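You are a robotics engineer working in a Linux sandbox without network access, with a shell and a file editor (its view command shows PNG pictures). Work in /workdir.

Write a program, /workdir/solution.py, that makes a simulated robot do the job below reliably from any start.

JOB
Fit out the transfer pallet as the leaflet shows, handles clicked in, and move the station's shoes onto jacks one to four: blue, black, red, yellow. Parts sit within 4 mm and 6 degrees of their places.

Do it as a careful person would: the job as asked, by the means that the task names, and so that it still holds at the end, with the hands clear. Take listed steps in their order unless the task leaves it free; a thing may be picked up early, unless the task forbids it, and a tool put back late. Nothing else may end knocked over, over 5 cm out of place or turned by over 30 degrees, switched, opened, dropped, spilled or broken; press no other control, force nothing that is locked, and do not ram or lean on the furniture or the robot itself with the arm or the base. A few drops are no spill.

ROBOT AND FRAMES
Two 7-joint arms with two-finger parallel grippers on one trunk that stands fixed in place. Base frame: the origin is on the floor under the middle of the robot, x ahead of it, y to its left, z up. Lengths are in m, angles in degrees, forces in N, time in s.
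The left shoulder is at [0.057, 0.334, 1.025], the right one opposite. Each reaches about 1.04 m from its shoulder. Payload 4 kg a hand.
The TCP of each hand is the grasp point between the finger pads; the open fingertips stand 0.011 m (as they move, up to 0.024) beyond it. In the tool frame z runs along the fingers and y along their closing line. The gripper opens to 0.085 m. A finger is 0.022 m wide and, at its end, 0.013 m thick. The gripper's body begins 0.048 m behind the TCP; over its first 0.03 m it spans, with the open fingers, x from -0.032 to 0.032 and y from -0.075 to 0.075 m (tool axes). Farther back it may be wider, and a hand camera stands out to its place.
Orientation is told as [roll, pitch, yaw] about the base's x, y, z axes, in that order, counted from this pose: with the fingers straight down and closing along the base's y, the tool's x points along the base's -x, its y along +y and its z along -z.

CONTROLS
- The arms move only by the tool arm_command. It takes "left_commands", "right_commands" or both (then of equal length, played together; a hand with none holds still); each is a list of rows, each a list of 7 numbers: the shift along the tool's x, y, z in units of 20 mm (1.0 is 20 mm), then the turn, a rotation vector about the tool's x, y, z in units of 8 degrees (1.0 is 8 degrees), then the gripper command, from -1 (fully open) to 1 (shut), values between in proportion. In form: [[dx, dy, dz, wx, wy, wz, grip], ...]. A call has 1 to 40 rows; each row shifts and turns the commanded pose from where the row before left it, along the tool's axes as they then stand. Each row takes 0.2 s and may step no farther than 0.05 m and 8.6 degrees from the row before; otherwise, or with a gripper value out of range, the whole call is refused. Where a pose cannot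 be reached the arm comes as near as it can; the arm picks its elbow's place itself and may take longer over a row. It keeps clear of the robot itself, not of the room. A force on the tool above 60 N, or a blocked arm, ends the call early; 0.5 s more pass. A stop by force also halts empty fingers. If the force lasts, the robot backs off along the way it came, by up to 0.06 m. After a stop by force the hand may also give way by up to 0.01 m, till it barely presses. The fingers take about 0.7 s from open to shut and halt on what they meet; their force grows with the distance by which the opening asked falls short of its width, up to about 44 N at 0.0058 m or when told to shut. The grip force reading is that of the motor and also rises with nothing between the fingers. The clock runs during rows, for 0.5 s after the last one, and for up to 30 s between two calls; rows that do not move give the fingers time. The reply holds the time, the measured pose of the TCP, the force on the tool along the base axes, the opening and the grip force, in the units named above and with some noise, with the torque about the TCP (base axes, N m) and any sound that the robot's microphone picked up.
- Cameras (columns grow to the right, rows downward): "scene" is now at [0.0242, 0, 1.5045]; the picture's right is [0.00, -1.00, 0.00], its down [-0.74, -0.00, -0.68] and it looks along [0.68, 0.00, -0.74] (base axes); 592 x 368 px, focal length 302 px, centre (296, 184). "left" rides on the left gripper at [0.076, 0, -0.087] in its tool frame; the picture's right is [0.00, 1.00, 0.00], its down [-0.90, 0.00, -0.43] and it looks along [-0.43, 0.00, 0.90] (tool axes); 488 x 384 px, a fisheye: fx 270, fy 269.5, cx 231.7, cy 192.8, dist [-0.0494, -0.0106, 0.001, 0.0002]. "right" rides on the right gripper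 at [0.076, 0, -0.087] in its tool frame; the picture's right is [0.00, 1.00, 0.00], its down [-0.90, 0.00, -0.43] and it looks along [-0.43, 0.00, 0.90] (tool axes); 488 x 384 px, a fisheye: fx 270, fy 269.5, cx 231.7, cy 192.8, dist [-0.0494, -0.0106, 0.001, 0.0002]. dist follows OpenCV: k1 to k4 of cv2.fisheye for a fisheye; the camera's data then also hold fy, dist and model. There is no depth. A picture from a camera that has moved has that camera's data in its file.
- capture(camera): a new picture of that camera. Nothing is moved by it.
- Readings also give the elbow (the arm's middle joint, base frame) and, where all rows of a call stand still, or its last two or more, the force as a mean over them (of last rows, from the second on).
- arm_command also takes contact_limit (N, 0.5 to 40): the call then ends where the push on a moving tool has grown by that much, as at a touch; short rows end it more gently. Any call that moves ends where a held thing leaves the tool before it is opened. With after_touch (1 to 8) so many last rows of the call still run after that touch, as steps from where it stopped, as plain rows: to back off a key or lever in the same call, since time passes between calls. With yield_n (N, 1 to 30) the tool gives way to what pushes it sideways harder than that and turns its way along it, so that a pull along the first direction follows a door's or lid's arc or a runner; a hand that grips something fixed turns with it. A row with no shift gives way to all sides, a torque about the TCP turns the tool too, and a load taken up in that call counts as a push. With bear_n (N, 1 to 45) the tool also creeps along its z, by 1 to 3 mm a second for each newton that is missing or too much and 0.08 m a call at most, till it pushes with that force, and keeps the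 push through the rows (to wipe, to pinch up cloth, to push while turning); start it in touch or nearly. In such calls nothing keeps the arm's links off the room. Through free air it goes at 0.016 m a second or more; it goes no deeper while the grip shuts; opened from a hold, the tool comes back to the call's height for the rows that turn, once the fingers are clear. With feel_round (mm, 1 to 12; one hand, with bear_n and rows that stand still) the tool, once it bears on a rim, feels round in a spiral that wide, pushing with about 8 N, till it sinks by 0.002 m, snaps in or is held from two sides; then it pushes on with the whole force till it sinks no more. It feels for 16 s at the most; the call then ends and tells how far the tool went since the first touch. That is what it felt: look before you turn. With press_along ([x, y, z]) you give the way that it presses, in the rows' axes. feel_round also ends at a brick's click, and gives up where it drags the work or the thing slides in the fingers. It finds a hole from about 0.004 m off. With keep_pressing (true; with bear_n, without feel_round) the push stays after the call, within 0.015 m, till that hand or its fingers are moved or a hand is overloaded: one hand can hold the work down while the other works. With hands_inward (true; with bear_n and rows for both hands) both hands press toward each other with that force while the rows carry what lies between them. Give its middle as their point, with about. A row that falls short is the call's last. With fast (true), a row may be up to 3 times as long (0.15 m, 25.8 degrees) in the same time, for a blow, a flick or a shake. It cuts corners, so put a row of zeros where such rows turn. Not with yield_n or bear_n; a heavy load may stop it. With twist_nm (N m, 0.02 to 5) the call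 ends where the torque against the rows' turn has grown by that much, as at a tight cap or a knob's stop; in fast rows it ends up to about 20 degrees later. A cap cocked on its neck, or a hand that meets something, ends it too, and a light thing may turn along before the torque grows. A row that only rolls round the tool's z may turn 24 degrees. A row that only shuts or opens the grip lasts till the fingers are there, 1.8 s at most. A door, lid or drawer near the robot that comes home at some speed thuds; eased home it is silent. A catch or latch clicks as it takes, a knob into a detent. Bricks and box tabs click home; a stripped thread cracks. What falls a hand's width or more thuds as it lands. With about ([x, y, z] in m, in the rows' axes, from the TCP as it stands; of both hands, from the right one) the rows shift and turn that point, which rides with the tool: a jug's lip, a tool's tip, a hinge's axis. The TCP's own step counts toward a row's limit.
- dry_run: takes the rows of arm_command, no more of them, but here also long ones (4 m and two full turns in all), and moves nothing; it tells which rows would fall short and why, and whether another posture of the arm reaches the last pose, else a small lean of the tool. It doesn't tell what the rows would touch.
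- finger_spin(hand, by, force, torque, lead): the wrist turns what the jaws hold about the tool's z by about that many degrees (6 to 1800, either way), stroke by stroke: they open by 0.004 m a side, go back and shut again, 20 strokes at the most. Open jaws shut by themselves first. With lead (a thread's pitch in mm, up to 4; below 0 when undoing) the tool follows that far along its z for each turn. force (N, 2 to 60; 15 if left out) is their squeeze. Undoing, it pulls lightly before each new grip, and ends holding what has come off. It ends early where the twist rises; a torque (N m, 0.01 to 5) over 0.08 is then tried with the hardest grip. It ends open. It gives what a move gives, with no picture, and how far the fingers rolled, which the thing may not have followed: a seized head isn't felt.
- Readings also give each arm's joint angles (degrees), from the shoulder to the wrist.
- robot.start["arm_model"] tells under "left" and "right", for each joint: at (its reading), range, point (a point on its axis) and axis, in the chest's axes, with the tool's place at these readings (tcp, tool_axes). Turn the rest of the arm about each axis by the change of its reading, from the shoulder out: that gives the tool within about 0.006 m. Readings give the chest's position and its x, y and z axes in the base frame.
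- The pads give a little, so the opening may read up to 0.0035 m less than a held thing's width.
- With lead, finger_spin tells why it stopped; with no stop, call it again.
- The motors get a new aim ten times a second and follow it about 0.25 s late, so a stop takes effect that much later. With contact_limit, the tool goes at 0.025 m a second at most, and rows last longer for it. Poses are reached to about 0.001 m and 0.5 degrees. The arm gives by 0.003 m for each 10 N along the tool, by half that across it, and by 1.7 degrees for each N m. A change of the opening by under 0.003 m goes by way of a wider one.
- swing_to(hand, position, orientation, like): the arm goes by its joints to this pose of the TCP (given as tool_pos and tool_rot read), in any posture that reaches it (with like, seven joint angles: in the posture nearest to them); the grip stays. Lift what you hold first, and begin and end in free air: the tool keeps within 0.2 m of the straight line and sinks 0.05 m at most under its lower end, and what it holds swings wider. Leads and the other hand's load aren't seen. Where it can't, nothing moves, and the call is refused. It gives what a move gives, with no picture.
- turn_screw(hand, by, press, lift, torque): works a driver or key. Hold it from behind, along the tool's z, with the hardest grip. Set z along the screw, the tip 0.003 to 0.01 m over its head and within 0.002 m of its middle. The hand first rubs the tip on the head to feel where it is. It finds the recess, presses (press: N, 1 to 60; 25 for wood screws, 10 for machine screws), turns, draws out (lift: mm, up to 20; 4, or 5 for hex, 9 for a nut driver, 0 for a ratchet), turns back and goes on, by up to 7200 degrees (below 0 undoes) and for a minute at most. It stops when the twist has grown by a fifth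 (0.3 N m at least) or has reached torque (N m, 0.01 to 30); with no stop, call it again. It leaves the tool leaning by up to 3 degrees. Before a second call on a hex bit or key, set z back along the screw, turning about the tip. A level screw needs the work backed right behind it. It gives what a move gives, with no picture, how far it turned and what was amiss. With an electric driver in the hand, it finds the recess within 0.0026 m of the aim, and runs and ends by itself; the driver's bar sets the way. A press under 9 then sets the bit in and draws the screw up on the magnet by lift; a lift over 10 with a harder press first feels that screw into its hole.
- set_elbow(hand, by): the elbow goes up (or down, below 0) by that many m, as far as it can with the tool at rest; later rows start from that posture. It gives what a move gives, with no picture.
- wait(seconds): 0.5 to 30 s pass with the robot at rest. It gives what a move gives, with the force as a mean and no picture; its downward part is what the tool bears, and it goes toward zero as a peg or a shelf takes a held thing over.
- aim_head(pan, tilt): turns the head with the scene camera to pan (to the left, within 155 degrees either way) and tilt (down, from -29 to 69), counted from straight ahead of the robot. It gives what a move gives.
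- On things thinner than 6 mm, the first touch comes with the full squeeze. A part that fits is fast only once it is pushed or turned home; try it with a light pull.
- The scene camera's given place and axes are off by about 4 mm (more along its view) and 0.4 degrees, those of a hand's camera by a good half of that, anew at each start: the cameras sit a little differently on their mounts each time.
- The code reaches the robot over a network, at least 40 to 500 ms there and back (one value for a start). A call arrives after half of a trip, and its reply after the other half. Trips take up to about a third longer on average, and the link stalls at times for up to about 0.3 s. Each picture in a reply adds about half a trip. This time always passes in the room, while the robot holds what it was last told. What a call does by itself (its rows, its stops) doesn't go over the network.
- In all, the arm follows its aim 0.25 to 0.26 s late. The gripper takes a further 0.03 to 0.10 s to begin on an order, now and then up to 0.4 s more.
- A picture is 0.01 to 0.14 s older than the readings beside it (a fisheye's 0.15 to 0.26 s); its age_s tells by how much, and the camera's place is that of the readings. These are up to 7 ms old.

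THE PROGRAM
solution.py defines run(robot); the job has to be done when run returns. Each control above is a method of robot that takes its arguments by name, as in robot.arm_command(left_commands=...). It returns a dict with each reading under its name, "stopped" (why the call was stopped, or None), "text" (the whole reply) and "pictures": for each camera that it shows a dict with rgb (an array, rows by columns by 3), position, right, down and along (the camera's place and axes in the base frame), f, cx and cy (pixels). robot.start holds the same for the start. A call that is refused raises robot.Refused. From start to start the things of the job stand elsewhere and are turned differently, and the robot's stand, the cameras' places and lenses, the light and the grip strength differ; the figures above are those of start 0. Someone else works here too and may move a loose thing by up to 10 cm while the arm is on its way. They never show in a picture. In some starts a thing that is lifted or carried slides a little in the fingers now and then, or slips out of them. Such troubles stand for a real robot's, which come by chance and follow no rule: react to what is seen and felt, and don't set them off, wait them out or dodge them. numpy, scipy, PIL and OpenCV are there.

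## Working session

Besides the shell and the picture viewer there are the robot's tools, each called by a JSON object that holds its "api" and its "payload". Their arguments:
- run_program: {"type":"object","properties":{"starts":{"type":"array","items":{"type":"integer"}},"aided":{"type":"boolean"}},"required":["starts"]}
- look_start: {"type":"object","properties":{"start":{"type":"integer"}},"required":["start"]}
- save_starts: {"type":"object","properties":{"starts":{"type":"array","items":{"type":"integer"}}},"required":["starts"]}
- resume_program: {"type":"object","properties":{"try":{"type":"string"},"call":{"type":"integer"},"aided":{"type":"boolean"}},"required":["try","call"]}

Start 0 reads:
t: 0.0
left_tool_pos: [0.4727, 0.2659, 1.0966]
left_tool_rot: [0.1, 0.0, 0.0]
left_wrist_force: [0.0, -0.3, -0.4]
left_wrist_torque: [0.0, 0.04, -0.01]
left_gripper_width: 0.0856
left_grasp_force: 0.0
left_joint angles: [-33.2, 27.2, -68.3, 78.7, 25.2, 90.4, 147.4]
left_elbow: [0.2139, 0.4398, 1.401]
right_tool_pos: [0.4524, -0.0805, 1.0551]
right_tool_rot: [0.1, 0.0, 0.0]
right_wrist_force: [0.9, 1.0, 0.8]
right_wrist_torque: [-0.01, -0.02, 0.01]
right_gripper_width: 0.0851
right_grasp_force: 0.0
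right_joint angles: [18.5, 23.1, -21.2, 77.4, 8.3, 80.9, 140.6]
right_elbow: [0.215, -0.2844, 1.4109]
chest position: [-0.0004, -0.0013, 1.025]
chest axes: [[1.0, 0.0, 0.0], [0.0, 1.0, 0.0], [0.0, 0.0, 1.0]]
head pan, tilt: [0.0, 47.4]
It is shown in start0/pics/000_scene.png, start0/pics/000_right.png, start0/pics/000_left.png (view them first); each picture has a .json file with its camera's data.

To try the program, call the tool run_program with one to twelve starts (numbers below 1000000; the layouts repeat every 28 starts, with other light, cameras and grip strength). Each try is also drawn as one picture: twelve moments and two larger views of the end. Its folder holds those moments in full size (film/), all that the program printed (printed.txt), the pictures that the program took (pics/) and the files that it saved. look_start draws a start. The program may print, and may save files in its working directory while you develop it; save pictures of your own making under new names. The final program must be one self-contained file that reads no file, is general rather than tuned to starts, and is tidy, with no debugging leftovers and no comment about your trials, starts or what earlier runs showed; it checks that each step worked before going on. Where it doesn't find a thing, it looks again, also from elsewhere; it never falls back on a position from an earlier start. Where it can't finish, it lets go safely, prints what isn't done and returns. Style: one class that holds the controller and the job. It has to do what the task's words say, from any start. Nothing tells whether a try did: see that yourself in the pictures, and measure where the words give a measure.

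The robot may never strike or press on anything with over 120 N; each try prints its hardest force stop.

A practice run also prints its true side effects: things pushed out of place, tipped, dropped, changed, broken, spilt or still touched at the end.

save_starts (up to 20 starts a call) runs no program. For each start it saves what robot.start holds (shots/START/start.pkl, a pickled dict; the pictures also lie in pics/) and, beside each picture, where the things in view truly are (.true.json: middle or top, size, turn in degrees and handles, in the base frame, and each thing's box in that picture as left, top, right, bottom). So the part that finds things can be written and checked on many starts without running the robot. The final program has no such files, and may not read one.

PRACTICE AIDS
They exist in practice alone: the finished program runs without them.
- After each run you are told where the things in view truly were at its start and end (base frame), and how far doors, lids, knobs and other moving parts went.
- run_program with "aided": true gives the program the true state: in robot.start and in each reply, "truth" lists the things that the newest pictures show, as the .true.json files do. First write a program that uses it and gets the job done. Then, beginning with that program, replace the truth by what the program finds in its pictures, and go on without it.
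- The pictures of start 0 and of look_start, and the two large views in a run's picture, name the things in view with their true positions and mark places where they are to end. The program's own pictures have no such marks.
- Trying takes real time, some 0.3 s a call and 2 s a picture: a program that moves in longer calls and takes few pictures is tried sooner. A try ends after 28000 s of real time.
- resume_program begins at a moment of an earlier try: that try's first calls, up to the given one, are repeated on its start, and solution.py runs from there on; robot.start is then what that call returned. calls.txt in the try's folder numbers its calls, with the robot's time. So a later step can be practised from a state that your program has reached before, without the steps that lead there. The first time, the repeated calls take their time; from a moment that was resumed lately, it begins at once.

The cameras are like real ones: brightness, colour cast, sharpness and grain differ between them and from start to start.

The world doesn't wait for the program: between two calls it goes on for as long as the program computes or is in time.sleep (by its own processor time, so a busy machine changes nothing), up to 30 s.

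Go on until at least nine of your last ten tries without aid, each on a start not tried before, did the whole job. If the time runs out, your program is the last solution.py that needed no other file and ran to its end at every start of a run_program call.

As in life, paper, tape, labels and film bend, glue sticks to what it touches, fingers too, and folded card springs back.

```bash
cd /workdir; ls -laR . | head -50; cat start0/pics/*.json; nproc; free -g
```

```text
.:
total 16
drwxr-xr-x  4 agent agent 4096 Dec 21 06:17 .
drwxr-xr-x 22 root  root  4096 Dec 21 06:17 ..
drwxr-xr-x  2 agent agent 4096 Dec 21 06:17 pics
drwxr-xr-x  3 agent agent 4096 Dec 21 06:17 start0

./pics:
total 8
drwxr-xr-x 2 agent agent 4096 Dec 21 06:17 .
drwxr-xr-x 4 agent agent 4096 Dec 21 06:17 ..

./start0:
total 12
drwxr-xr-x 3 agent agent 4096 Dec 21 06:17 .
drwxr-xr-x 4 agent agent 4096 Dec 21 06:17 ..
drwxr-xr-x 2 agent agent 4096 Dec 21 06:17 pics

./start0/pics:
total 840
drwxr-xr-x 2 agent agent   4096 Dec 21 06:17 .
drwxr-xr-x 3 agent agent   4096 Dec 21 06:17 ..
-rw-r--r-- 1 agent agent    272 Jan  1  1970 000_left.json
-rw-r--r-- 1 agent agent 263956 Jan  1  1970 000_left.png
-rw-r--r-- 1 agent agent    269 Jan  1  1970 000_right.json
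-rw-r--r-- 1 agent agent 259013 Jan  1  1970 000_right.png
-rw-r--r-- 1 agent agent    192 Jan  1  1970 000_scene.json
-rw-r--r-- 1 agent agent 309068 Jan  1  1970 000_scene.png
{"position": [0.3983, 0.2672, 1.1839], "right": [-0.0009, 1.0, -0.001], "down": [0.9024, 0.0012, 0.4309], "along": [0.4309, -0.0005, -0.9024], "f": 270.0, "cx": 231.7, "cy": 192.8, "fy": 269.5, "dist": [-0.0494, -0.0106, 0.001, 0.0002], "model": "fisheye", "age_s": 0.221}{"position": [0.377, -0.0798, 1.1411], "right": [-0.0015, 1.0, 0.0015], "down": [0.9023, 0.0008, 0.431], "along": [0.431, 0.0019, -0.9023], "f": 270.0, "cx": 231.7, "cy": 192.8, "fy": 269.5, "dist": [-0.0494, -0.0106, 0.001, 0.0002], "model": "fisheye", "age_s": 0.215}{"position": [0.0242, 0.0, 1.5045], "right": [0.0005, -1.0, 0.0], "down": [-0.7367, -0.0004, -0.6763], "along": [0.6763, 0.0004, -0.7367], "f": 302.5, "cx": 296.0, "cy": 184.0, "age_s": 0.027}2
               total        used        free      shared  buff/cache   available
Mem:               3           0           3           0           0           3
Swap:              0           0           0
```

View /workdir/start0/pics/000_scene.png

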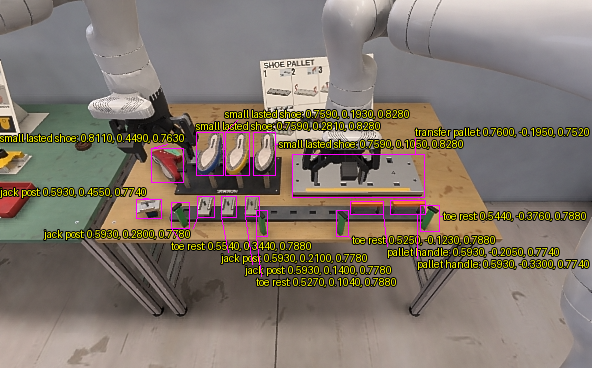

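View /workdir/start0/pics/000_right.png

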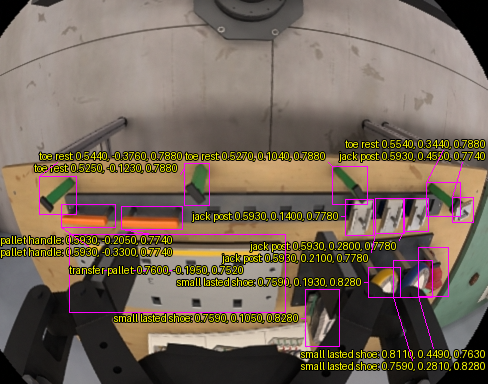

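View /workdir/start0/pics/000_left.png

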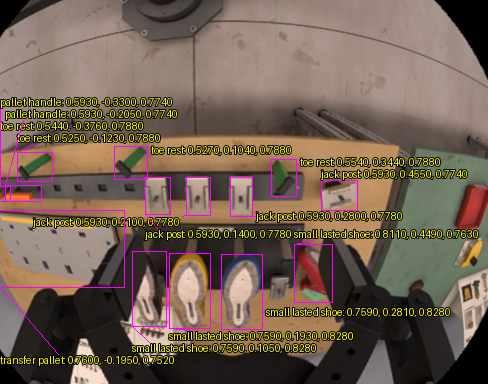

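{"api": "save_starts", "payload": {"starts": [0,1,2,3,4,5,6,7,8,9,10,11,12,13]}}

```text
shots/0: start.pkl, pics/000_scene.true.json, pics/000_right.true.json, pics/000_left.true.json
shots/1: start.pkl, pics/000_scene.true.json, pics/000_right.true.json, pics/000_left.true.json
shots/2: start.pkl, pics/000_scene.true.json, pics/000_right.true.json, pics/000_left.true.json
shots/3: start.pkl, pics/000_scene.true.json, pics/000_right.true.json, pics/000_left.true.json
shots/4: start.pkl, pics/000_scene.true.json, pics/000_right.true.json, pics/000_left.true.json
shots/5: start.pkl, pics/000_scene.true.json, pics/000_right.true.json, pics/000_left.true.json
shots/6: start.pkl, pics/000_scene.true.json, pics/000_right.true.json, pics/000_left.true.json
shots/7: start.pkl, pics/000_scene.true.json, pics/000_right.true.json, pics/000_left.true.json
shots/8: start.pkl, pics/000_scene.true.json, pics/000_right.true.json, pics/000_left.true.json
shots/9: start.pkl, pics/000_scene.true.json, pics/000_right.true.json, pics/000_left.true.json
shots/10: start.pkl, pics/000_scene.true.json, pics/000_right.true.json, pics/000_left.true.json
shots/11: start.pkl, pics/000_scene.true.json, pics/000_right.true.json, pics/000_left.true.json
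shots/12: start.pkl, pics/000_scene.true.json, pics/000_right.true.json, pics/000_left.true.json
shots/13: start.pkl, pics/000_scene.true.json, pics/000_right.true.json, pics/000_left.true.json
```

{"api": "look_start", "payload": {"start": 1}}

```text
t: 0.0
left_tool_pos: [0.415, 0.1984, 1.0735]
left_tool_rot: [0.0, 0.0, 0.0]
left_wrist_force: [-0.4, 0.4, 0.0]
left_wrist_torque: [0.01, -0.04, 0.01]
left_gripper_width: 0.0854
left_grasp_force: 0.0
left_joint angles: [-3.1, 11.3, -28.6, 90.2, 5.5, 79.8, 154.0]
left_elbow: [0.138, 0.3404, 1.4398]
right_tool_pos: [0.4961, -0.2201, 1.0222]
right_tool_rot: [0.0, -0.1, 0.0]
right_wrist_force: [-0.1, -0.2, 0.4]
right_wrist_torque: [0.0, -0.06, 0.02]
right_gripper_width: 0.0855
right_grasp_force: 0.0
right_joint angles: [-22.8, 32.7, -61.6, 84.2, 28.9, 80.1, 140.1]
right_elbow: [0.2639, -0.4257, 1.3828]
chest position: [0.0005, 0.0003, 1.0254]
chest axes: [[1.0, 0.0, 0.0], [0.0, 1.0, 0.0], [0.0, 0.0, 1.0]]
head pan, tilt: [0.8, 46.9]
pictures: runs/002_start1/pics/000_scene.png, runs/002_start1/pics/000_right.png, runs/002_start1/pics/000_left.png
```

```bash
cd /workdir; ls -R shots/0; cat shots/0/pics/000_scene.true.json; echo; python3 -c "
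import pickle
d=pickle.load(open('shots/0/start.pkl','rb'))
for k,v in d.items():
    if k=='pictures':
        for c,p in v.items(): print(c,{a:(b if a!='rgb' else b.shape) for a,b in p.items()})
    else: print(k,':',v)
"; python3 -V; pip list 2>/dev/null
```

```text
shots/0:
pics
start.pkl

shots/0/pics:
000_left.json
000_left.png
000_left.true.json
000_right.json
000_right.png
000_right.true.json
000_scene.json
000_scene.png
000_scene.true.json
{"time_s": 0.0, "things": [{"name": "jack post", "centre": [0.593, 0.455, 0.774], "size": [0.036, 0.068, 0.067], "yaw": 14.0, "tilt": 0, "foot_top_z": [0.74, 0.807], "box": [136, 199, 161, 218]}, {"name": "toe rest", "centre": [0.525, -0.123, 0.788], "size": [0.03, 0.012, 0.097], "yaw": 36.0, "tilt": 0, "foot_top_z": [0.74, 0.837], "box": [336, 210, 348, 236]}, {"name": "jack post", "centre": [0.593, 0.28, 0.778], "size": [0.036, 0.068, 0.067], "yaw": -90.0, "tilt": 0, "foot_top_z": [0.744, 0.811], "box": [197, 196, 214, 217]}, {"name": "toe rest", "centre": [0.554, 0.344, 0.788], "size": [0.03, 0.012, 0.097], "yaw": 145.0, "tilt": 0, "foot_top_z": [0.74, 0.837], "box": [171, 202, 189, 228]}, {"name": "jack post", "centre": [0.593, 0.21, 0.778], "size": [0.036, 0.068, 0.067], "yaw": -90.0, "tilt": 0, "foot_top_z": [0.744, 0.811], "box": [221, 196, 236, 217]}, {"name": "toe rest", "centre": [0.544, -0.376, 0.788], "size": [0.03, 0.012, 0.097], "yaw": -138.0, "tilt": 0, "foot_top_z": [0.74, 0.837], "box": [420, 205, 439, 231]}, {"name": "jack post", "centre": [0.593, 0.14, 0.778], "size": [0.036, 0.068, 0.067], "yaw": -90.0, "tilt": 0, "foot_top_z": [0.744, 0.811], "box": [245, 196, 259, 216]}, {"name": "toe rest", "centre": [0.527, 0.104, 0.788], "size": [0.03, 0.012, 0.097], "yaw": 41.0, "tilt": 0, "foot_top_z": [0.74, 0.837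], "box": [256, 210, 267, 236]}, {"name": "small lasted shoe", "centre": [0.811, 0.449, 0.763], "size": [0.182, 0.064, 0.087], "yaw": -136.0, "tilt": 79, "foot_top_z": [0.714, 0.811], "box": [151, 148, 183, 182]}, {"name": "small lasted shoe", "centre": [0.759, 0.281, 0.828], "size": [0.182, 0.064, 0.087], "yaw": 180.0, "tilt": 0, "foot_top_z": [0.784, 0.872], "box": [196, 132, 223, 175]}, {"name": "small lasted shoe", "centre": [0.759, 0.193, 0.828], "size": [0.182, 0.064, 0.087], "yaw": 180.0, "tilt": 0, "foot_top_z": [0.784, 0.872], "box": [225, 132, 249, 175]}, {"name": "small lasted shoe", "centre": [0.759, 0.105, 0.828], "size": [0.182, 0.064, 0.087], "yaw": 180.0, "tilt": 0, "foot_top_z": [0.784, 0.872], "box": [253, 132, 275, 175]}, {"name": "pallet handle", "centre": [0.593, -0.205, 0.774], "size": [0.014, 0.096, 0.061], "yaw": 0.0, "tilt": 0, "foot_top_z": [0.744, 0.805], "box": [350, 201, 383, 214]}, {"name": "pallet handle", "centre": [0.593, -0.33, 0.774], "size": [0.014, 0.096, 0.061], "yaw": 0.0, "tilt": 0, "foot_top_z": [0.744, 0.805], "box": [390, 200, 425, 214]}, {"name": "transfer pallet", "centre": [0.76, -0.195, 0.752], "size": [0.43, 0.184, 0.024], "yaw": -90.0, "tilt": 0, "foot_top_z": [0.74, 0.764], "box": [292, 154, 424, 197]}]}
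stopped : None
text : t: 0.0
left_tool_pos: [0.4727, 0.2659, 1.0966]
left_tool_rot: [0.1, 0.0, 0.0]
left_wrist_force: [0.0, -0.3, -0.4]
left_wrist_torque: [0.0, 0.04, -0.01]
left_gripper_width: 0.0856
left_grasp_force: 0.0
left_joint angles: [-33.2, 27.2, -68.3, 78.7, 25.2, 90.4, 147.4]
left_elbow: [0.2139, 0.4398, 1.401]
right_tool_pos: [0.4524, -0.0805, 1.0551]
right_tool_rot: [0.1, 0.0, 0.0]
right_wrist_force: [0.9, 1.0, 0.8]
right_wrist_torque: [-0.01, -0.02, 0.01]
right_gripper_width: 0.0851
right_grasp_force: 0.0
right_joint angles: [18.5, 23.1, -21.2, 77.4, 8.3, 80.9, 140.6]
right_elbow: [0.215, -0.2844, 1.4109]
chest position: [-0.0004, -0.0013, 1.025]
chest axes: [[1.0, 0.0, 0.0], [0.0, 1.0, 0.0], [0.0, 0.0, 1.0]]
head pan, tilt: [0.0, 47.4]
t : 0.0
left_tool_pos : [0.4727, 0.2659, 1.0966]
left_tool_rot : [0.1, 0.0, 0.0]
left_wrist_force : [0.0, -0.3, -0.4]
left_wrist_torque : [0.0, 0.04, -0.01]
left_gripper_width : 0.0856
left_grasp_force : 0.0
left_joint angles : [-33.2, 27.2, -68.3, 78.7, 25.2, 90.4, 147.4]
left_elbow : [0.2139, 0.4398, 1.401]
right_tool_pos : [0.4524, -0.0805, 1.0551]
right_tool_rot : [0.1, 0.0, 0.0]
right_wrist_force : [0.9, 1.0, 0.8]
right_wrist_torque : [-0.01, -0.02, 0.01]
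right_gripper_width : 0.0851
right_grasp_force : 0.0
right_joint angles : [18.5, 23.1, -21.2, 77.4, 8.3, 80.9, 140.6]
right_elbow : [0.215, -0.2844, 1.4109]
chest position : [-0.0004, -0.0013, 1.025]
chest axes : [[1.0, 0.0, 0.0], [0.0, 1.0, 0.0], [0.0, 0.0, 1.0]]
head pan, tilt : [0.0, 47.4]
scene {'position': array([0.0242, 0.    , 1.5045]), 'right': array([ 5.e-04, -1.e+00,  0.e+00]), 'down': array([-7.367e-01, -4.000e-04, -6.763e-01]), 'along': array([ 6.763e-01,  4.000e-04, -7.367e-01]), 'f': 302.5, 'cx': 296.0, 'cy': 184.0, 'age_s': 0.027, 'rgb': (368, 592, 3)}
right {'position': array([ 0.377 , -0.0798,  1.1411]), 'right': array([-0.0015,  1.    ,  0.0015]), 'down': array([9.023e-01, 8.000e-04, 4.310e-01]), 'along': array([ 0.431 ,  0.0019, -0.9023]), 'f': 270.0, 'cx': 231.7, 'cy': 192.8, 'fy': 269.5, 'dist': array([-0.0494, -0.0106,  0.001 ,  0.0002]), 'model': 'fisheye', 'age_s': 0.215, 'rgb': (384, 488, 3)}
left {'position': array([0.3983, 0.2672, 1.1839]), 'right': array([-9.e-04,  1.e+00, -1.e-03]), 'down': array([0.9024, 0.0012, 0.4309]), 'along': array([ 4.309e-01, -5.000e-04, -9.024e-01]), 'f': 270.0, 'cx': 231.7, 'cy': 192.8, 'fy': 269.5, 'dist': array([-0.0494, -0.0106,  0.001 ,  0.0002]), 'model': 'fisheye', 'age_s': 0.221, 'rgb': (384, 488, 3)}
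Python 3.13.15
```

View /workdir/runs/002_start1/pics/000_scene.png

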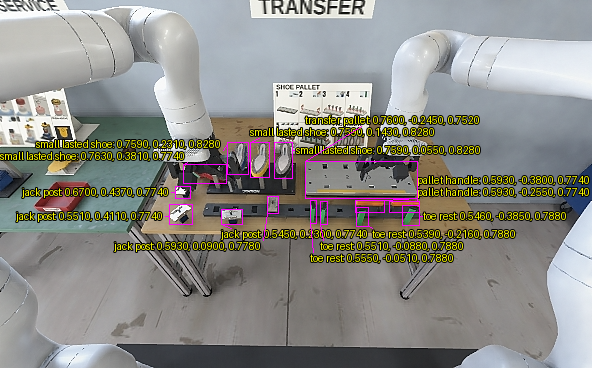

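```bash
cd /workdir; mkdir -p view; python3 -c "
import pickle,cv2,numpy as np
ims=[]
for s in range(12):
    d=pickle.load(open(f'shots/{s}/start.pkl','rb'))
    im=d['pictures']['scene']['rgb'][50:260,120:480]
    ims.append(cv2.resize(im,None,fx=1.8,fy=1.8,interpolation=cv2.INTER_CUBIC))
g=np.vstack([np.hstack(ims[i*3:i*3+3]) for i in range(4)])
cv2.imwrite('view/a.png',g[...,::-1])
"
python3 -c "
import json
for s in range(14):
    print('---',s)
    seen={}
    for c in ['scene','left','right']:
        for t in json.load(open(f'shots/{s}/pics/000_{c}.true.json'))['things']:
            seen[(t['name'],tuple(t['centre']))]=t
    for k in sorted(seen): t=seen[k]; print(t['name'],t['centre'],t['size'],t['yaw'],t['tilt'],{a:b for a,b in t.items() if a not in ('name','centre','size','yaw','tilt','box')})
" | head -120
```

```text
--- 0
jack post [0.593, 0.14, 0.778] [0.036, 0.068, 0.067] -90.0 0 {'foot_top_z': [0.744, 0.811]}
jack post [0.593, 0.21, 0.778] [0.036, 0.068, 0.067] -90.0 0 {'foot_top_z': [0.744, 0.811]}
jack post [0.593, 0.28, 0.778] [0.036, 0.068, 0.067] -90.0 0 {'foot_top_z': [0.744, 0.811]}
jack post [0.593, 0.455, 0.774] [0.036, 0.068, 0.067] 14.0 0 {'foot_top_z': [0.74, 0.807]}
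pallet handle [0.593, -0.33, 0.774] [0.014, 0.096, 0.061] 0.0 0 {'foot_top_z': [0.744, 0.805]}
pallet handle [0.593, -0.205, 0.774] [0.014, 0.096, 0.061] 0.0 0 {'foot_top_z': [0.744, 0.805]}
small lasted shoe [0.759, 0.105, 0.828] [0.182, 0.064, 0.087] 180.0 0 {'foot_top_z': [0.784, 0.872]}
small lasted shoe [0.759, 0.193, 0.828] [0.182, 0.064, 0.087] 180.0 0 {'foot_top_z': [0.784, 0.872]}
small lasted shoe [0.759, 0.281, 0.828] [0.182, 0.064, 0.087] 180.0 0 {'foot_top_z': [0.784, 0.872]}
small lasted shoe [0.811, 0.449, 0.763] [0.182, 0.064, 0.087] -136.0 79 {'foot_top_z': [0.714, 0.811]}
toe rest [0.525, -0.123, 0.788] [0.03, 0.012, 0.097] 36.0 0 {'foot_top_z': [0.74, 0.837]}
toe rest [0.527, 0.104, 0.788] [0.03, 0.012, 0.097] 41.0 0 {'foot_top_z': [0.74, 0.837]}
toe rest [0.544, -0.376, 0.788] [0.03, 0.012, 0.097] -138.0 0 {'foot_top_z': [0.74, 0.837]}
toe rest [0.554, 0.344, 0.788] [0.03, 0.012, 0.097] 145.0 0 {'foot_top_z': [0.74, 0.837]}
transfer pallet [0.76, -0.195, 0.752] [0.43, 0.184, 0.024] -90.0 0 {'foot_top_z': [0.74, 0.764]}
--- 1
jack post [0.545, 0.23, 0.774] [0.036, 0.068, 0.067] -175.0 0 {'foot_top_z': [0.74, 0.807]}
jack post [0.551, 0.411, 0.774] [0.036, 0.068, 0.067] -124.0 0 {'foot_top_z': [0.74, 0.807]}
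jack post [0.593, 0.09, 0.778] [0.036, 0.068, 0.067] -90.0 0 {'foot_top_z': [0.744, 0.811]}
jack post [0.67, 0.437, 0.774] [0.036, 0.068, 0.067] -92.0 0 {'foot_top_z': [0.74, 0.807]}
pallet handle [0.593, -0.38, 0.774] [0.014, 0.096, 0.061] 0.0 0 {'foot_top_z': [0.744, 0.805]}
pallet handle [0.593, -0.255, 0.774] [0.014, 0.096, 0.061] 0.0 0 {'foot_top_z': [0.744, 0.805]}
small lasted shoe [0.759, 0.055, 0.828] [0.182, 0.064, 0.087] 180.0 0 {'foot_top_z': [0.784, 0.872]}
small lasted shoe [0.759, 0.143, 0.828] [0.182, 0.064, 0.087] 180.0 0 {'foot_top_z': [0.784, 0.872]}
small lasted shoe [0.759, 0.231, 0.828] [0.182, 0.064, 0.087] 180.0 0 {'foot_top_z': [0.784, 0.872]}
small lasted shoe [0.763, 0.381, 0.774] [0.182, 0.064, 0.087] -104.0 26 {'foot_top_z': [0.695, 0.853]}
toe rest [0.539, -0.216, 0.788] [0.03, 0.012, 0.097] -82.0 0 {'foot_top_z': [0.74, 0.837]}
toe rest [0.546, -0.385, 0.788] [0.03, 0.012, 0.097] -113.0 0 {'foot_top_z': [0.74, 0.837]}
toe rest [0.551, -0.088, 0.788] [0.03, 0.012, 0.097] 168.0 0 {'foot_top_z': [0.74, 0.837]}
toe rest [0.555, -0.051, 0.788] [0.03, 0.012, 0.097] -172.0 0 {'foot_top_z': [0.74, 0.837]}
transfer pallet [0.76, -0.245, 0.752] [0.43, 0.184, 0.024] -90.0 0 {'foot_top_z': [0.74, 0.764]}
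--- 2
jack post [0.55, 0.117, 0.774] [0.036, 0.068, 0.067] -141.0 0 {'foot_top_z': [0.74, 0.807]}
jack post [0.552, -0.102, 0.774] [0.036, 0.068, 0.067] 162.0 0 {'foot_top_z': [0.74, 0.807]}
jack post [0.569, 0.284, 0.774] [0.036, 0.068, 0.067] 162.0 0 {'foot_top_z': [0.74, 0.807]}
jack post [0.658, 0.333, 0.774] [0.036, 0.068, 0.067] 153.0 0 {'foot_top_z': [0.74, 0.807]}
pallet handle [0.593, -0.48, 0.774] [0.014, 0.096, 0.061] 0.0 0 {'foot_top_z': [0.744, 0.805]}
pallet handle [0.593, -0.355, 0.774] [0.014, 0.096, 0.061] 0.0 0 {'foot_top_z': [0.744, 0.805]}
small lasted shoe [0.749, 0.283, 0.771] [0.182, 0.064, 0.087] -64.0 81 {'foot_top_z': [0.714, 0.828]}
small lasted shoe [0.759, -0.045, 0.828] [0.182, 0.064, 0.087] 180.0 0 {'foot_top_z': [0.784, 0.872]}
small lasted shoe [0.759, 0.043, 0.828] [0.182, 0.064, 0.087] 180.0 0 {'foot_top_z': [0.784, 0.872]}
small lasted shoe [0.759, 0.131, 0.828] [0.182, 0.064, 0.087] 180.0 0 {'foot_top_z': [0.784, 0.872]}
toe rest [0.523, -0.345, 0.788] [0.03, 0.012, 0.097] -69.0 0 {'foot_top_z': [0.74, 0.837]}
toe rest [0.548, -0.392, 0.788] [0.03, 0.012, 0.097] 60.0 0 {'foot_top_z': [0.74, 0.837]}
toe rest [0.633, -0.288, 0.788] [0.03, 0.012, 0.097] 166.0 0 {'foot_top_z': [0.74, 0.837]}
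toe rest [0.633, -0.122, 0.788] [0.03, 0.012, 0.097] -29.0 0 {'foot_top_z': [0.74, 0.837]}
transfer pallet [0.76, -0.345, 0.752] [0.43, 0.184, 0.024] -90.0 0 {'foot_top_z': [0.74, 0.764]}
--- 3
jack post [0.593, 0.09, 0.778] [0.036, 0.068, 0.067] -90.0 0 {'foot_top_z': [0.744, 0.811]}
jack post [0.593, 0.23, 0.778] [0.036, 0.068, 0.067] -90.0 0 {'foot_top_z': [0.744, 0.811]}
jack post [0.593, 0.3, 0.778] [0.036, 0.068, 0.067] -90.0 0 {'foot_top_z': [0.744, 0.811]}
jack post [0.61, 0.429, 0.774] [0.036, 0.068, 0.067] -175.0 0 {'foot_top_z': [0.74, 0.807]}
pallet handle [0.593, -0.38, 0.774] [0.014, 0.096, 0.061] 0.0 0 {'foot_top_z': [0.744, 0.805]}
pallet handle [0.593, -0.255, 0.774] [0.014, 0.096, 0.061] 0.0 0 {'foot_top_z': [0.744, 0.805]}
small lasted shoe [0.759, 0.055, 0.828] [0.182, 0.064, 0.087] 180.0 0 {'foot_top_z': [0.784, 0.872]}
small lasted shoe [0.759, 0.143, 0.828] [0.182, 0.064, 0.087] 180.0 0 {'foot_top_z': [0.784, 0.872]}
small lasted shoe [0.759, 0.231, 0.828] [0.182, 0.064, 0.087] 180.0 0 {'foot_top_z': [0.784, 0.872]}
small lasted shoe [0.825, 0.425, 0.772] [0.182, 0.064, 0.087] 20.0 32 {'foot_top_z': [0.687, 0.856]}
toe rest [0.527, 0.03, 0.788] [0.03, 0.012, 0.097] -15.0 0 {'foot_top_z': [0.74, 0.837]}
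toe rest [0.531, 0.183, 0.788] [0.03, 0.012, 0.097] -65.0 0 {'foot_top_z': [0.74, 0.837]}
toe rest [0.549, -0.337, 0.788] [0.03, 0.012, 0.097] 16.0 0 {'foot_top_z': [0.74, 0.837]}
toe rest [0.638, -0.16, 0.788] [0.03, 0.012, 0.097] -39.0 0 {'foot_top_z': [0.74, 0.837]}
--- 4
jack post [0.586, 0.418, 0.774] [0.036, 0.068, 0.067] -126.0 0 {'foot_top_z': [0.74, 0.807]}
jack post [0.593, 0.21, 0.778] [0.036, 0.068, 0.067] -90.0 0 {'foot_top_z': [0.744, 0.811]}
jack post [0.593, 0.28, 0.778] [0.036, 0.068, 0.067] -90.0 0 {'foot_top_z': [0.744, 0.811]}
jack post [0.593, 0.35, 0.778] [0.036, 0.068, 0.067] -90.0 0 {'foot_top_z': [0.744, 0.811]}
pallet handle [0.593, -0.33, 0.774] [0.014, 0.096, 0.061] 0.0 0 {'foot_top_z': [0.744, 0.805]}
pallet handle [0.593, -0.205, 0.774] [0.014, 0.096, 0.061] 0.0 0 {'foot_top_z': [0.744, 0.805]}
small lasted shoe [0.759, 0.105, 0.828] [0.182, 0.064, 0.087] 180.0 0 {'foot_top_z': [0.784, 0.872]}
small lasted shoe [0.759, 0.193, 0.828] [0.182, 0.064, 0.087] 180.0 0 {'foot_top_z': [0.784, 0.872]}
small lasted shoe [0.759, 0.281, 0.828] [0.182, 0.064, 0.087] 180.0 0 {'foot_top_z': [0.784, 0.872]}
small lasted shoe [0.84, 0.507, 0.763] [0.182, 0.064, 0.087] 164.0 79 {'foot_top_z': [0.714, 0.811]}
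toe rest [0.532, -0.066, 0.788] [0.03, 0.012, 0.097] -97.0 0 {'foot_top_z': [0.74, 0.837]}
toe rest [0.535, -0.36, 0.788] [0.03, 0.012, 0.097] 168.0 0 {'foot_top_z': [0.74, 0.837]}
toe rest [0.556, -0.116, 0.788] [0.03, 0.012, 0.097] 108.0 0 {'foot_top_z': [0.74, 0.837]}
toe rest [0.629, 0.012, 0.788] [0.03, 0.012, 0.097] 104.0 0 {'foot_top_z': [0.74, 0.837]}
transfer pallet [0.76, -0.195, 0.752] [0.43, 0.184, 0.024] -90.0 0 {'foot_top_z': [0.74, 0.764]}
--- 5
jack post [0.593, 0.11, 0.778] [0.036, 0.068, 0.067] -90.0 0 {'foot_top_z': [0.744, 0.811]}
jack post [0.593, 0.18, 0.778] [0.036, 0.068, 0.067] -90.0 0 {'foot_top_z': [0.744, 0.811]}
jack post [0.593, 0.25, 0.778] [0.036, 0.068, 0.067] -90.0 0 {'foot_top_z': [0.744, 0.811]}
jack post [0.626, 0.329, 0.774] [0.036, 0.068, 0.067] -165.0 0 {'foot_top_z': [0.74, 0.807]}
pallet handle [0.593, -0.43, 0.774] [0.014, 0.096, 0.061] 0.0 0 {'foot_top_z': [0.744, 0.805]}
pallet handle [0.593, -0.305, 0.774] [0.014, 0.096, 0.061] 0.0 0 {'foot_top_z': [0.744, 0.805]}
small lasted shoe [0.759, 0.005, 0.828] [0.182, 0.064, 0.087] 180.0 0 {'foot_top_z': [0.784, 0.872]}
small lasted shoe [0.759, 0.093, 0.828] [0.182, 0.064, 0.087] 180.0 0 {'foot_top_z': [0.784, 0.872]}
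small lasted shoe [0.759, 0.181, 0.828] [0.182, 0.064, 0.087] 180.0 0 {'foot_top_z': [0.784, 0.872]}
small lasted shoe [0.786, 0.393, 0.769] [0.182, 0.064, 0.087] 43.0 89 {'foot_top_z': [0.727, 0.811]}
toe rest [0.524, -0.316, 0.788] [0.03, 0.012, 0.097] 92.0 0 {'foot_top_z': [0.74, 0.837]}
toe rest [0.526, -0.006, 0.788] [0.03, 0.012, 0.097] 60.0 0 {'foot_top_z': [0.74, 0.837]}
toe rest [0.551, -0.058, 0.788] [0.03, 0.012, 0.097] 169.0 0 {'foot_top_z': [0.74, 0.837]}
toe rest [0.554, -0.491, 0.788] [0.03, 0.012, 0.097] 27.0 0 {'foot_top_z': [0.74, 0.837]}
transfer pallet [0.76, -0.295, 0.752] [0.43, 0.184, 0.024] -90.0 0 {'foot_top_z': [0.74, 0.764]}
--- 6
jack post [0.543, 0.077, 0.774] [0.036, 0.068, 0.067] -1.0 0 {'foot_top_z': [0.74, 0.807]}
jack post [0.543, 0.313, 0.774] [0.036, 0.068, 0.067] -155.0 0 {'foot_top_z': [0.74, 0.807]}
jack post [0.593, 0.23, 0.778] [0.036, 0.068, 0.067] -90.0 0 {'foot_top_z': [0.744, 0.811]}
jack post [0.639, 0.396, 0.774] [0.036, 0.068, 0.067] 26.0 0 {'foot_top_z': [0.74, 0.807]}
pallet handle [0.593, -0.38, 0.774] [0.014, 0.096, 0.061] 0.0 0 {'foot_top_z': [0.744, 0.805]}
pallet handle [0.593, -0.255, 0.774] [0.014, 0.096, 0.061] 0.0 0 {'foot_top_z': [0.744, 0.805]}
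small lasted shoe [0.759, 0.055, 0.828] [0.182, 0.064, 0.087] 180.0 0 {'foot_top_z': [0.784, 0.872]}
small lasted shoe [0.759, 0.143, 0.828] [0.182, 0.064, 0.087] 180.0 0 {'foot_top_z': [0.784, 0.872]}
small lasted shoe [0.759, 0.231, 0.828] [0.182, 0.064, 0.087] 180.0 0 {'foot_top_z': [0.784, 0.872]}
small lasted shoe [0.769, 0.392, 0.772] [0.182, 0.064, 0.087] -167.0 32 {'foot_top_z': [0.687, 0.856]}
toe rest [0.537, -0.296, 0.788] [0.03, 0.012, 0.097] -160.0 0 {'foot_top_z': [0.74, 0.837]}
toe rest [0.541, -0.193, 0.788] [0.03, 0.012, 0.097] -168.0 0 {'foot_top_z': [0.74, 0.837]}
toe rest [0.542, -0.053, 0.788] [0.03, 0.012, 0.097] 74.0 0 {'foot_top_z': [0.74, 0.837]}
toe rest [0.64, -0.335, 0.788] [0.03, 0.012, 0.097] 94.0 0 {'foot_top_z': [0.74, 0.837]}
transfer pallet [0.76, -0.245, 0.752] [0.43, 0.184, 0.024] -90.0 0 {'foot_top_z': [0.74, 0.764]}
--- 7
jack post [0.593, 0.09, 0.778] [0.036, 0.068, 0.067] -90.0 0 {'foot_top_z': [0.744, 0.811]}
jack post [0.593, 0.16, 0.778] [0.036, 0.068, 0.067] -90.0 0 {'foot_top_z': [0.744, 0.811]}
jack post [0.593, 0.3, 0.778] [0.036, 0.068, 0.067] -90.0 0 {'foot_top_z': [0.744, 0.811]}
jack post [0.695, 0.436, 0.774] [0.036, 0.068, 0.067] 103.0 0 {'foot_top_z': [0.74, 0.807]}
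pallet handle [0.593, -0.38, 0.774] [0.014, 0.096, 0.061] 0.0 0 {'foot_top_z': [0.744, 0.805]}
pallet handle [0.593, -0.255, 0.774] [0.014, 0.096, 0.061] 0.0 0 {'foot_top_z': [0.744, 0.805]}
small lasted shoe [0.759, 0.055, 0.828] [0.182, 0.064, 0.087] 180.0 0 {'foot_top_z': [0.784, 0.872]}
small lasted shoe [0.759, 0.143, 0.828] [0.182, 0.064, 0.087] 180.0 0 {'foot_top_z': [0.784, 0.872]}Exception ignored on flushing sys.stdout:
BrokenPipeError: [Errno 32] Broken pipe
```

View /workdir/view/a.png

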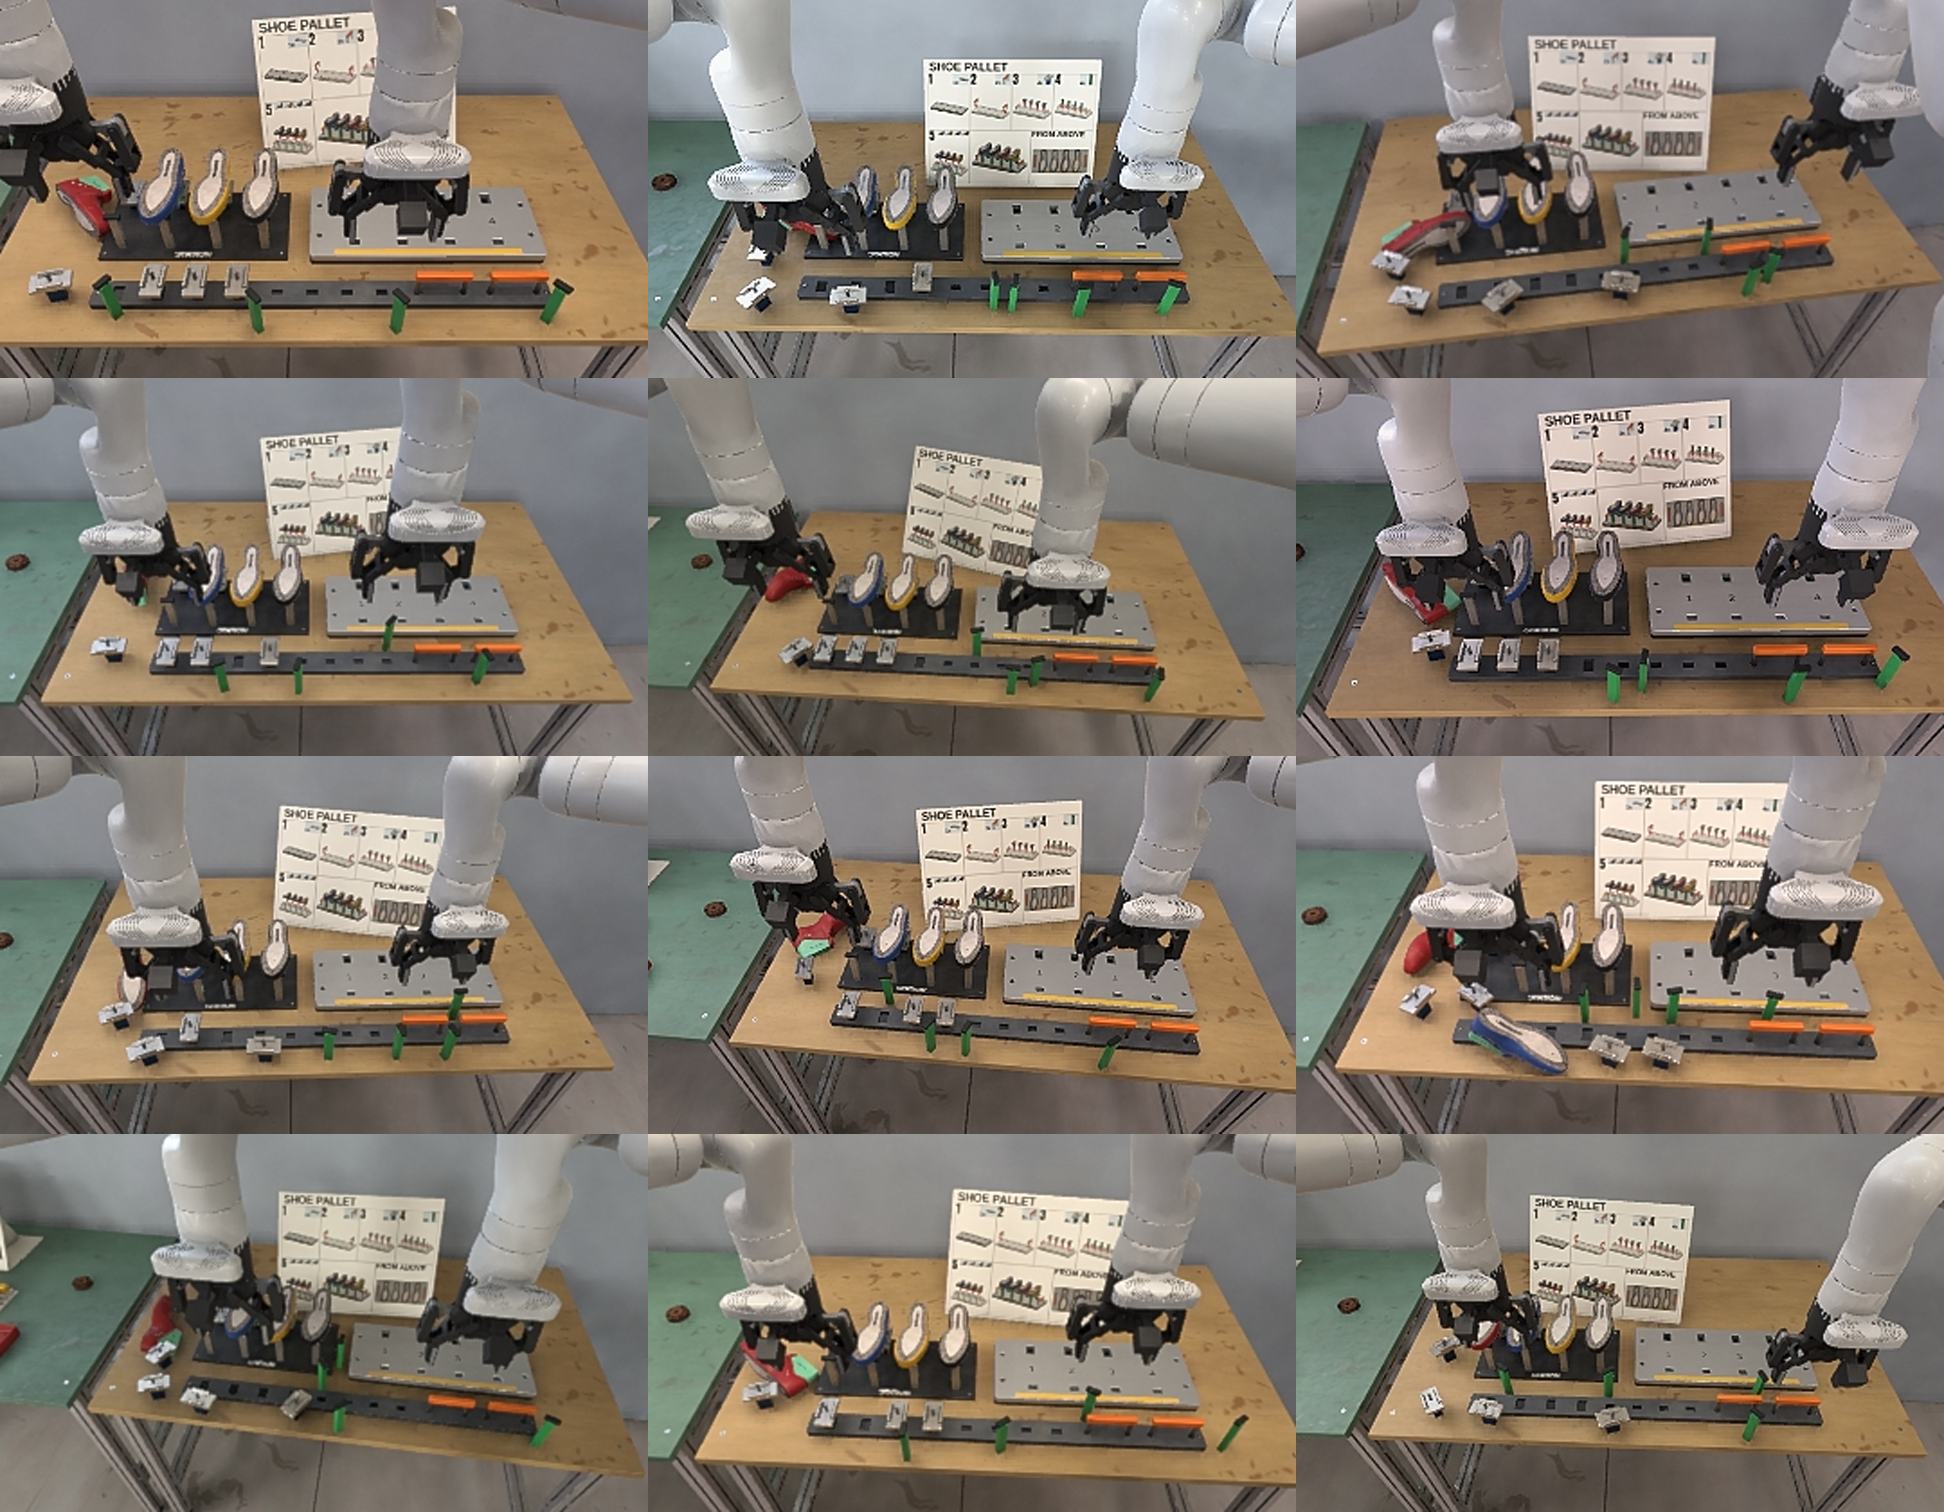

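{"api": "save_starts", "payload": {"starts": [14,15,16,17,18,19,20,21,22,23,24,25,26,27,28,29]}}

```text
shots/14: start.pkl, pics/000_scene.true.json, pics/000_right.true.json, pics/000_left.true.json
shots/15: start.pkl, pics/000_scene.true.json, pics/000_right.true.json, pics/000_left.true.json
shots/16: start.pkl, pics/000_scene.true.json, pics/000_right.true.json, pics/000_left.true.json
shots/17: start.pkl, pics/000_scene.true.json, pics/000_right.true.json, pics/000_left.true.json
shots/18: start.pkl, pics/000_scene.true.json, pics/000_right.true.json, pics/000_left.true.json
shots/19: start.pkl, pics/000_scene.true.json, pics/000_right.true.json, pics/000_left.true.json
shots/20: start.pkl, pics/000_scene.true.json, pics/000_right.true.json, pics/000_left.true.json
shots/21: start.pkl, pics/000_scene.true.json, pics/000_right.true.json, pics/000_left.true.json
shots/22: start.pkl, pics/000_scene.true.json, pics/000_right.true.json, pics/000_left.true.json
shots/23: start.pkl, pics/000_scene.true.json, pics/000_right.true.json, pics/000_left.true.json
shots/24: start.pkl, pics/000_scene.true.json, pics/000_right.true.json, pics/000_left.true.json
shots/25: start.pkl, pics/000_scene.true.json, pics/000_right.true.json, pics/000_left.true.json
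shots/26: start.pkl, pics/000_scene.true.json, pics/000_right.true.json, pics/000_left.true.json
shots/27: start.pkl, pics/000_scene.true.json, pics/000_right.true.json, pics/000_left.true.json
shots/28: start.pkl, pics/000_scene.true.json, pics/000_right.true.json, pics/000_left.true.json
shots/29: start.pkl, pics/000_scene.true.json, pics/000_right.true.json, pics/000_left.true.json
```

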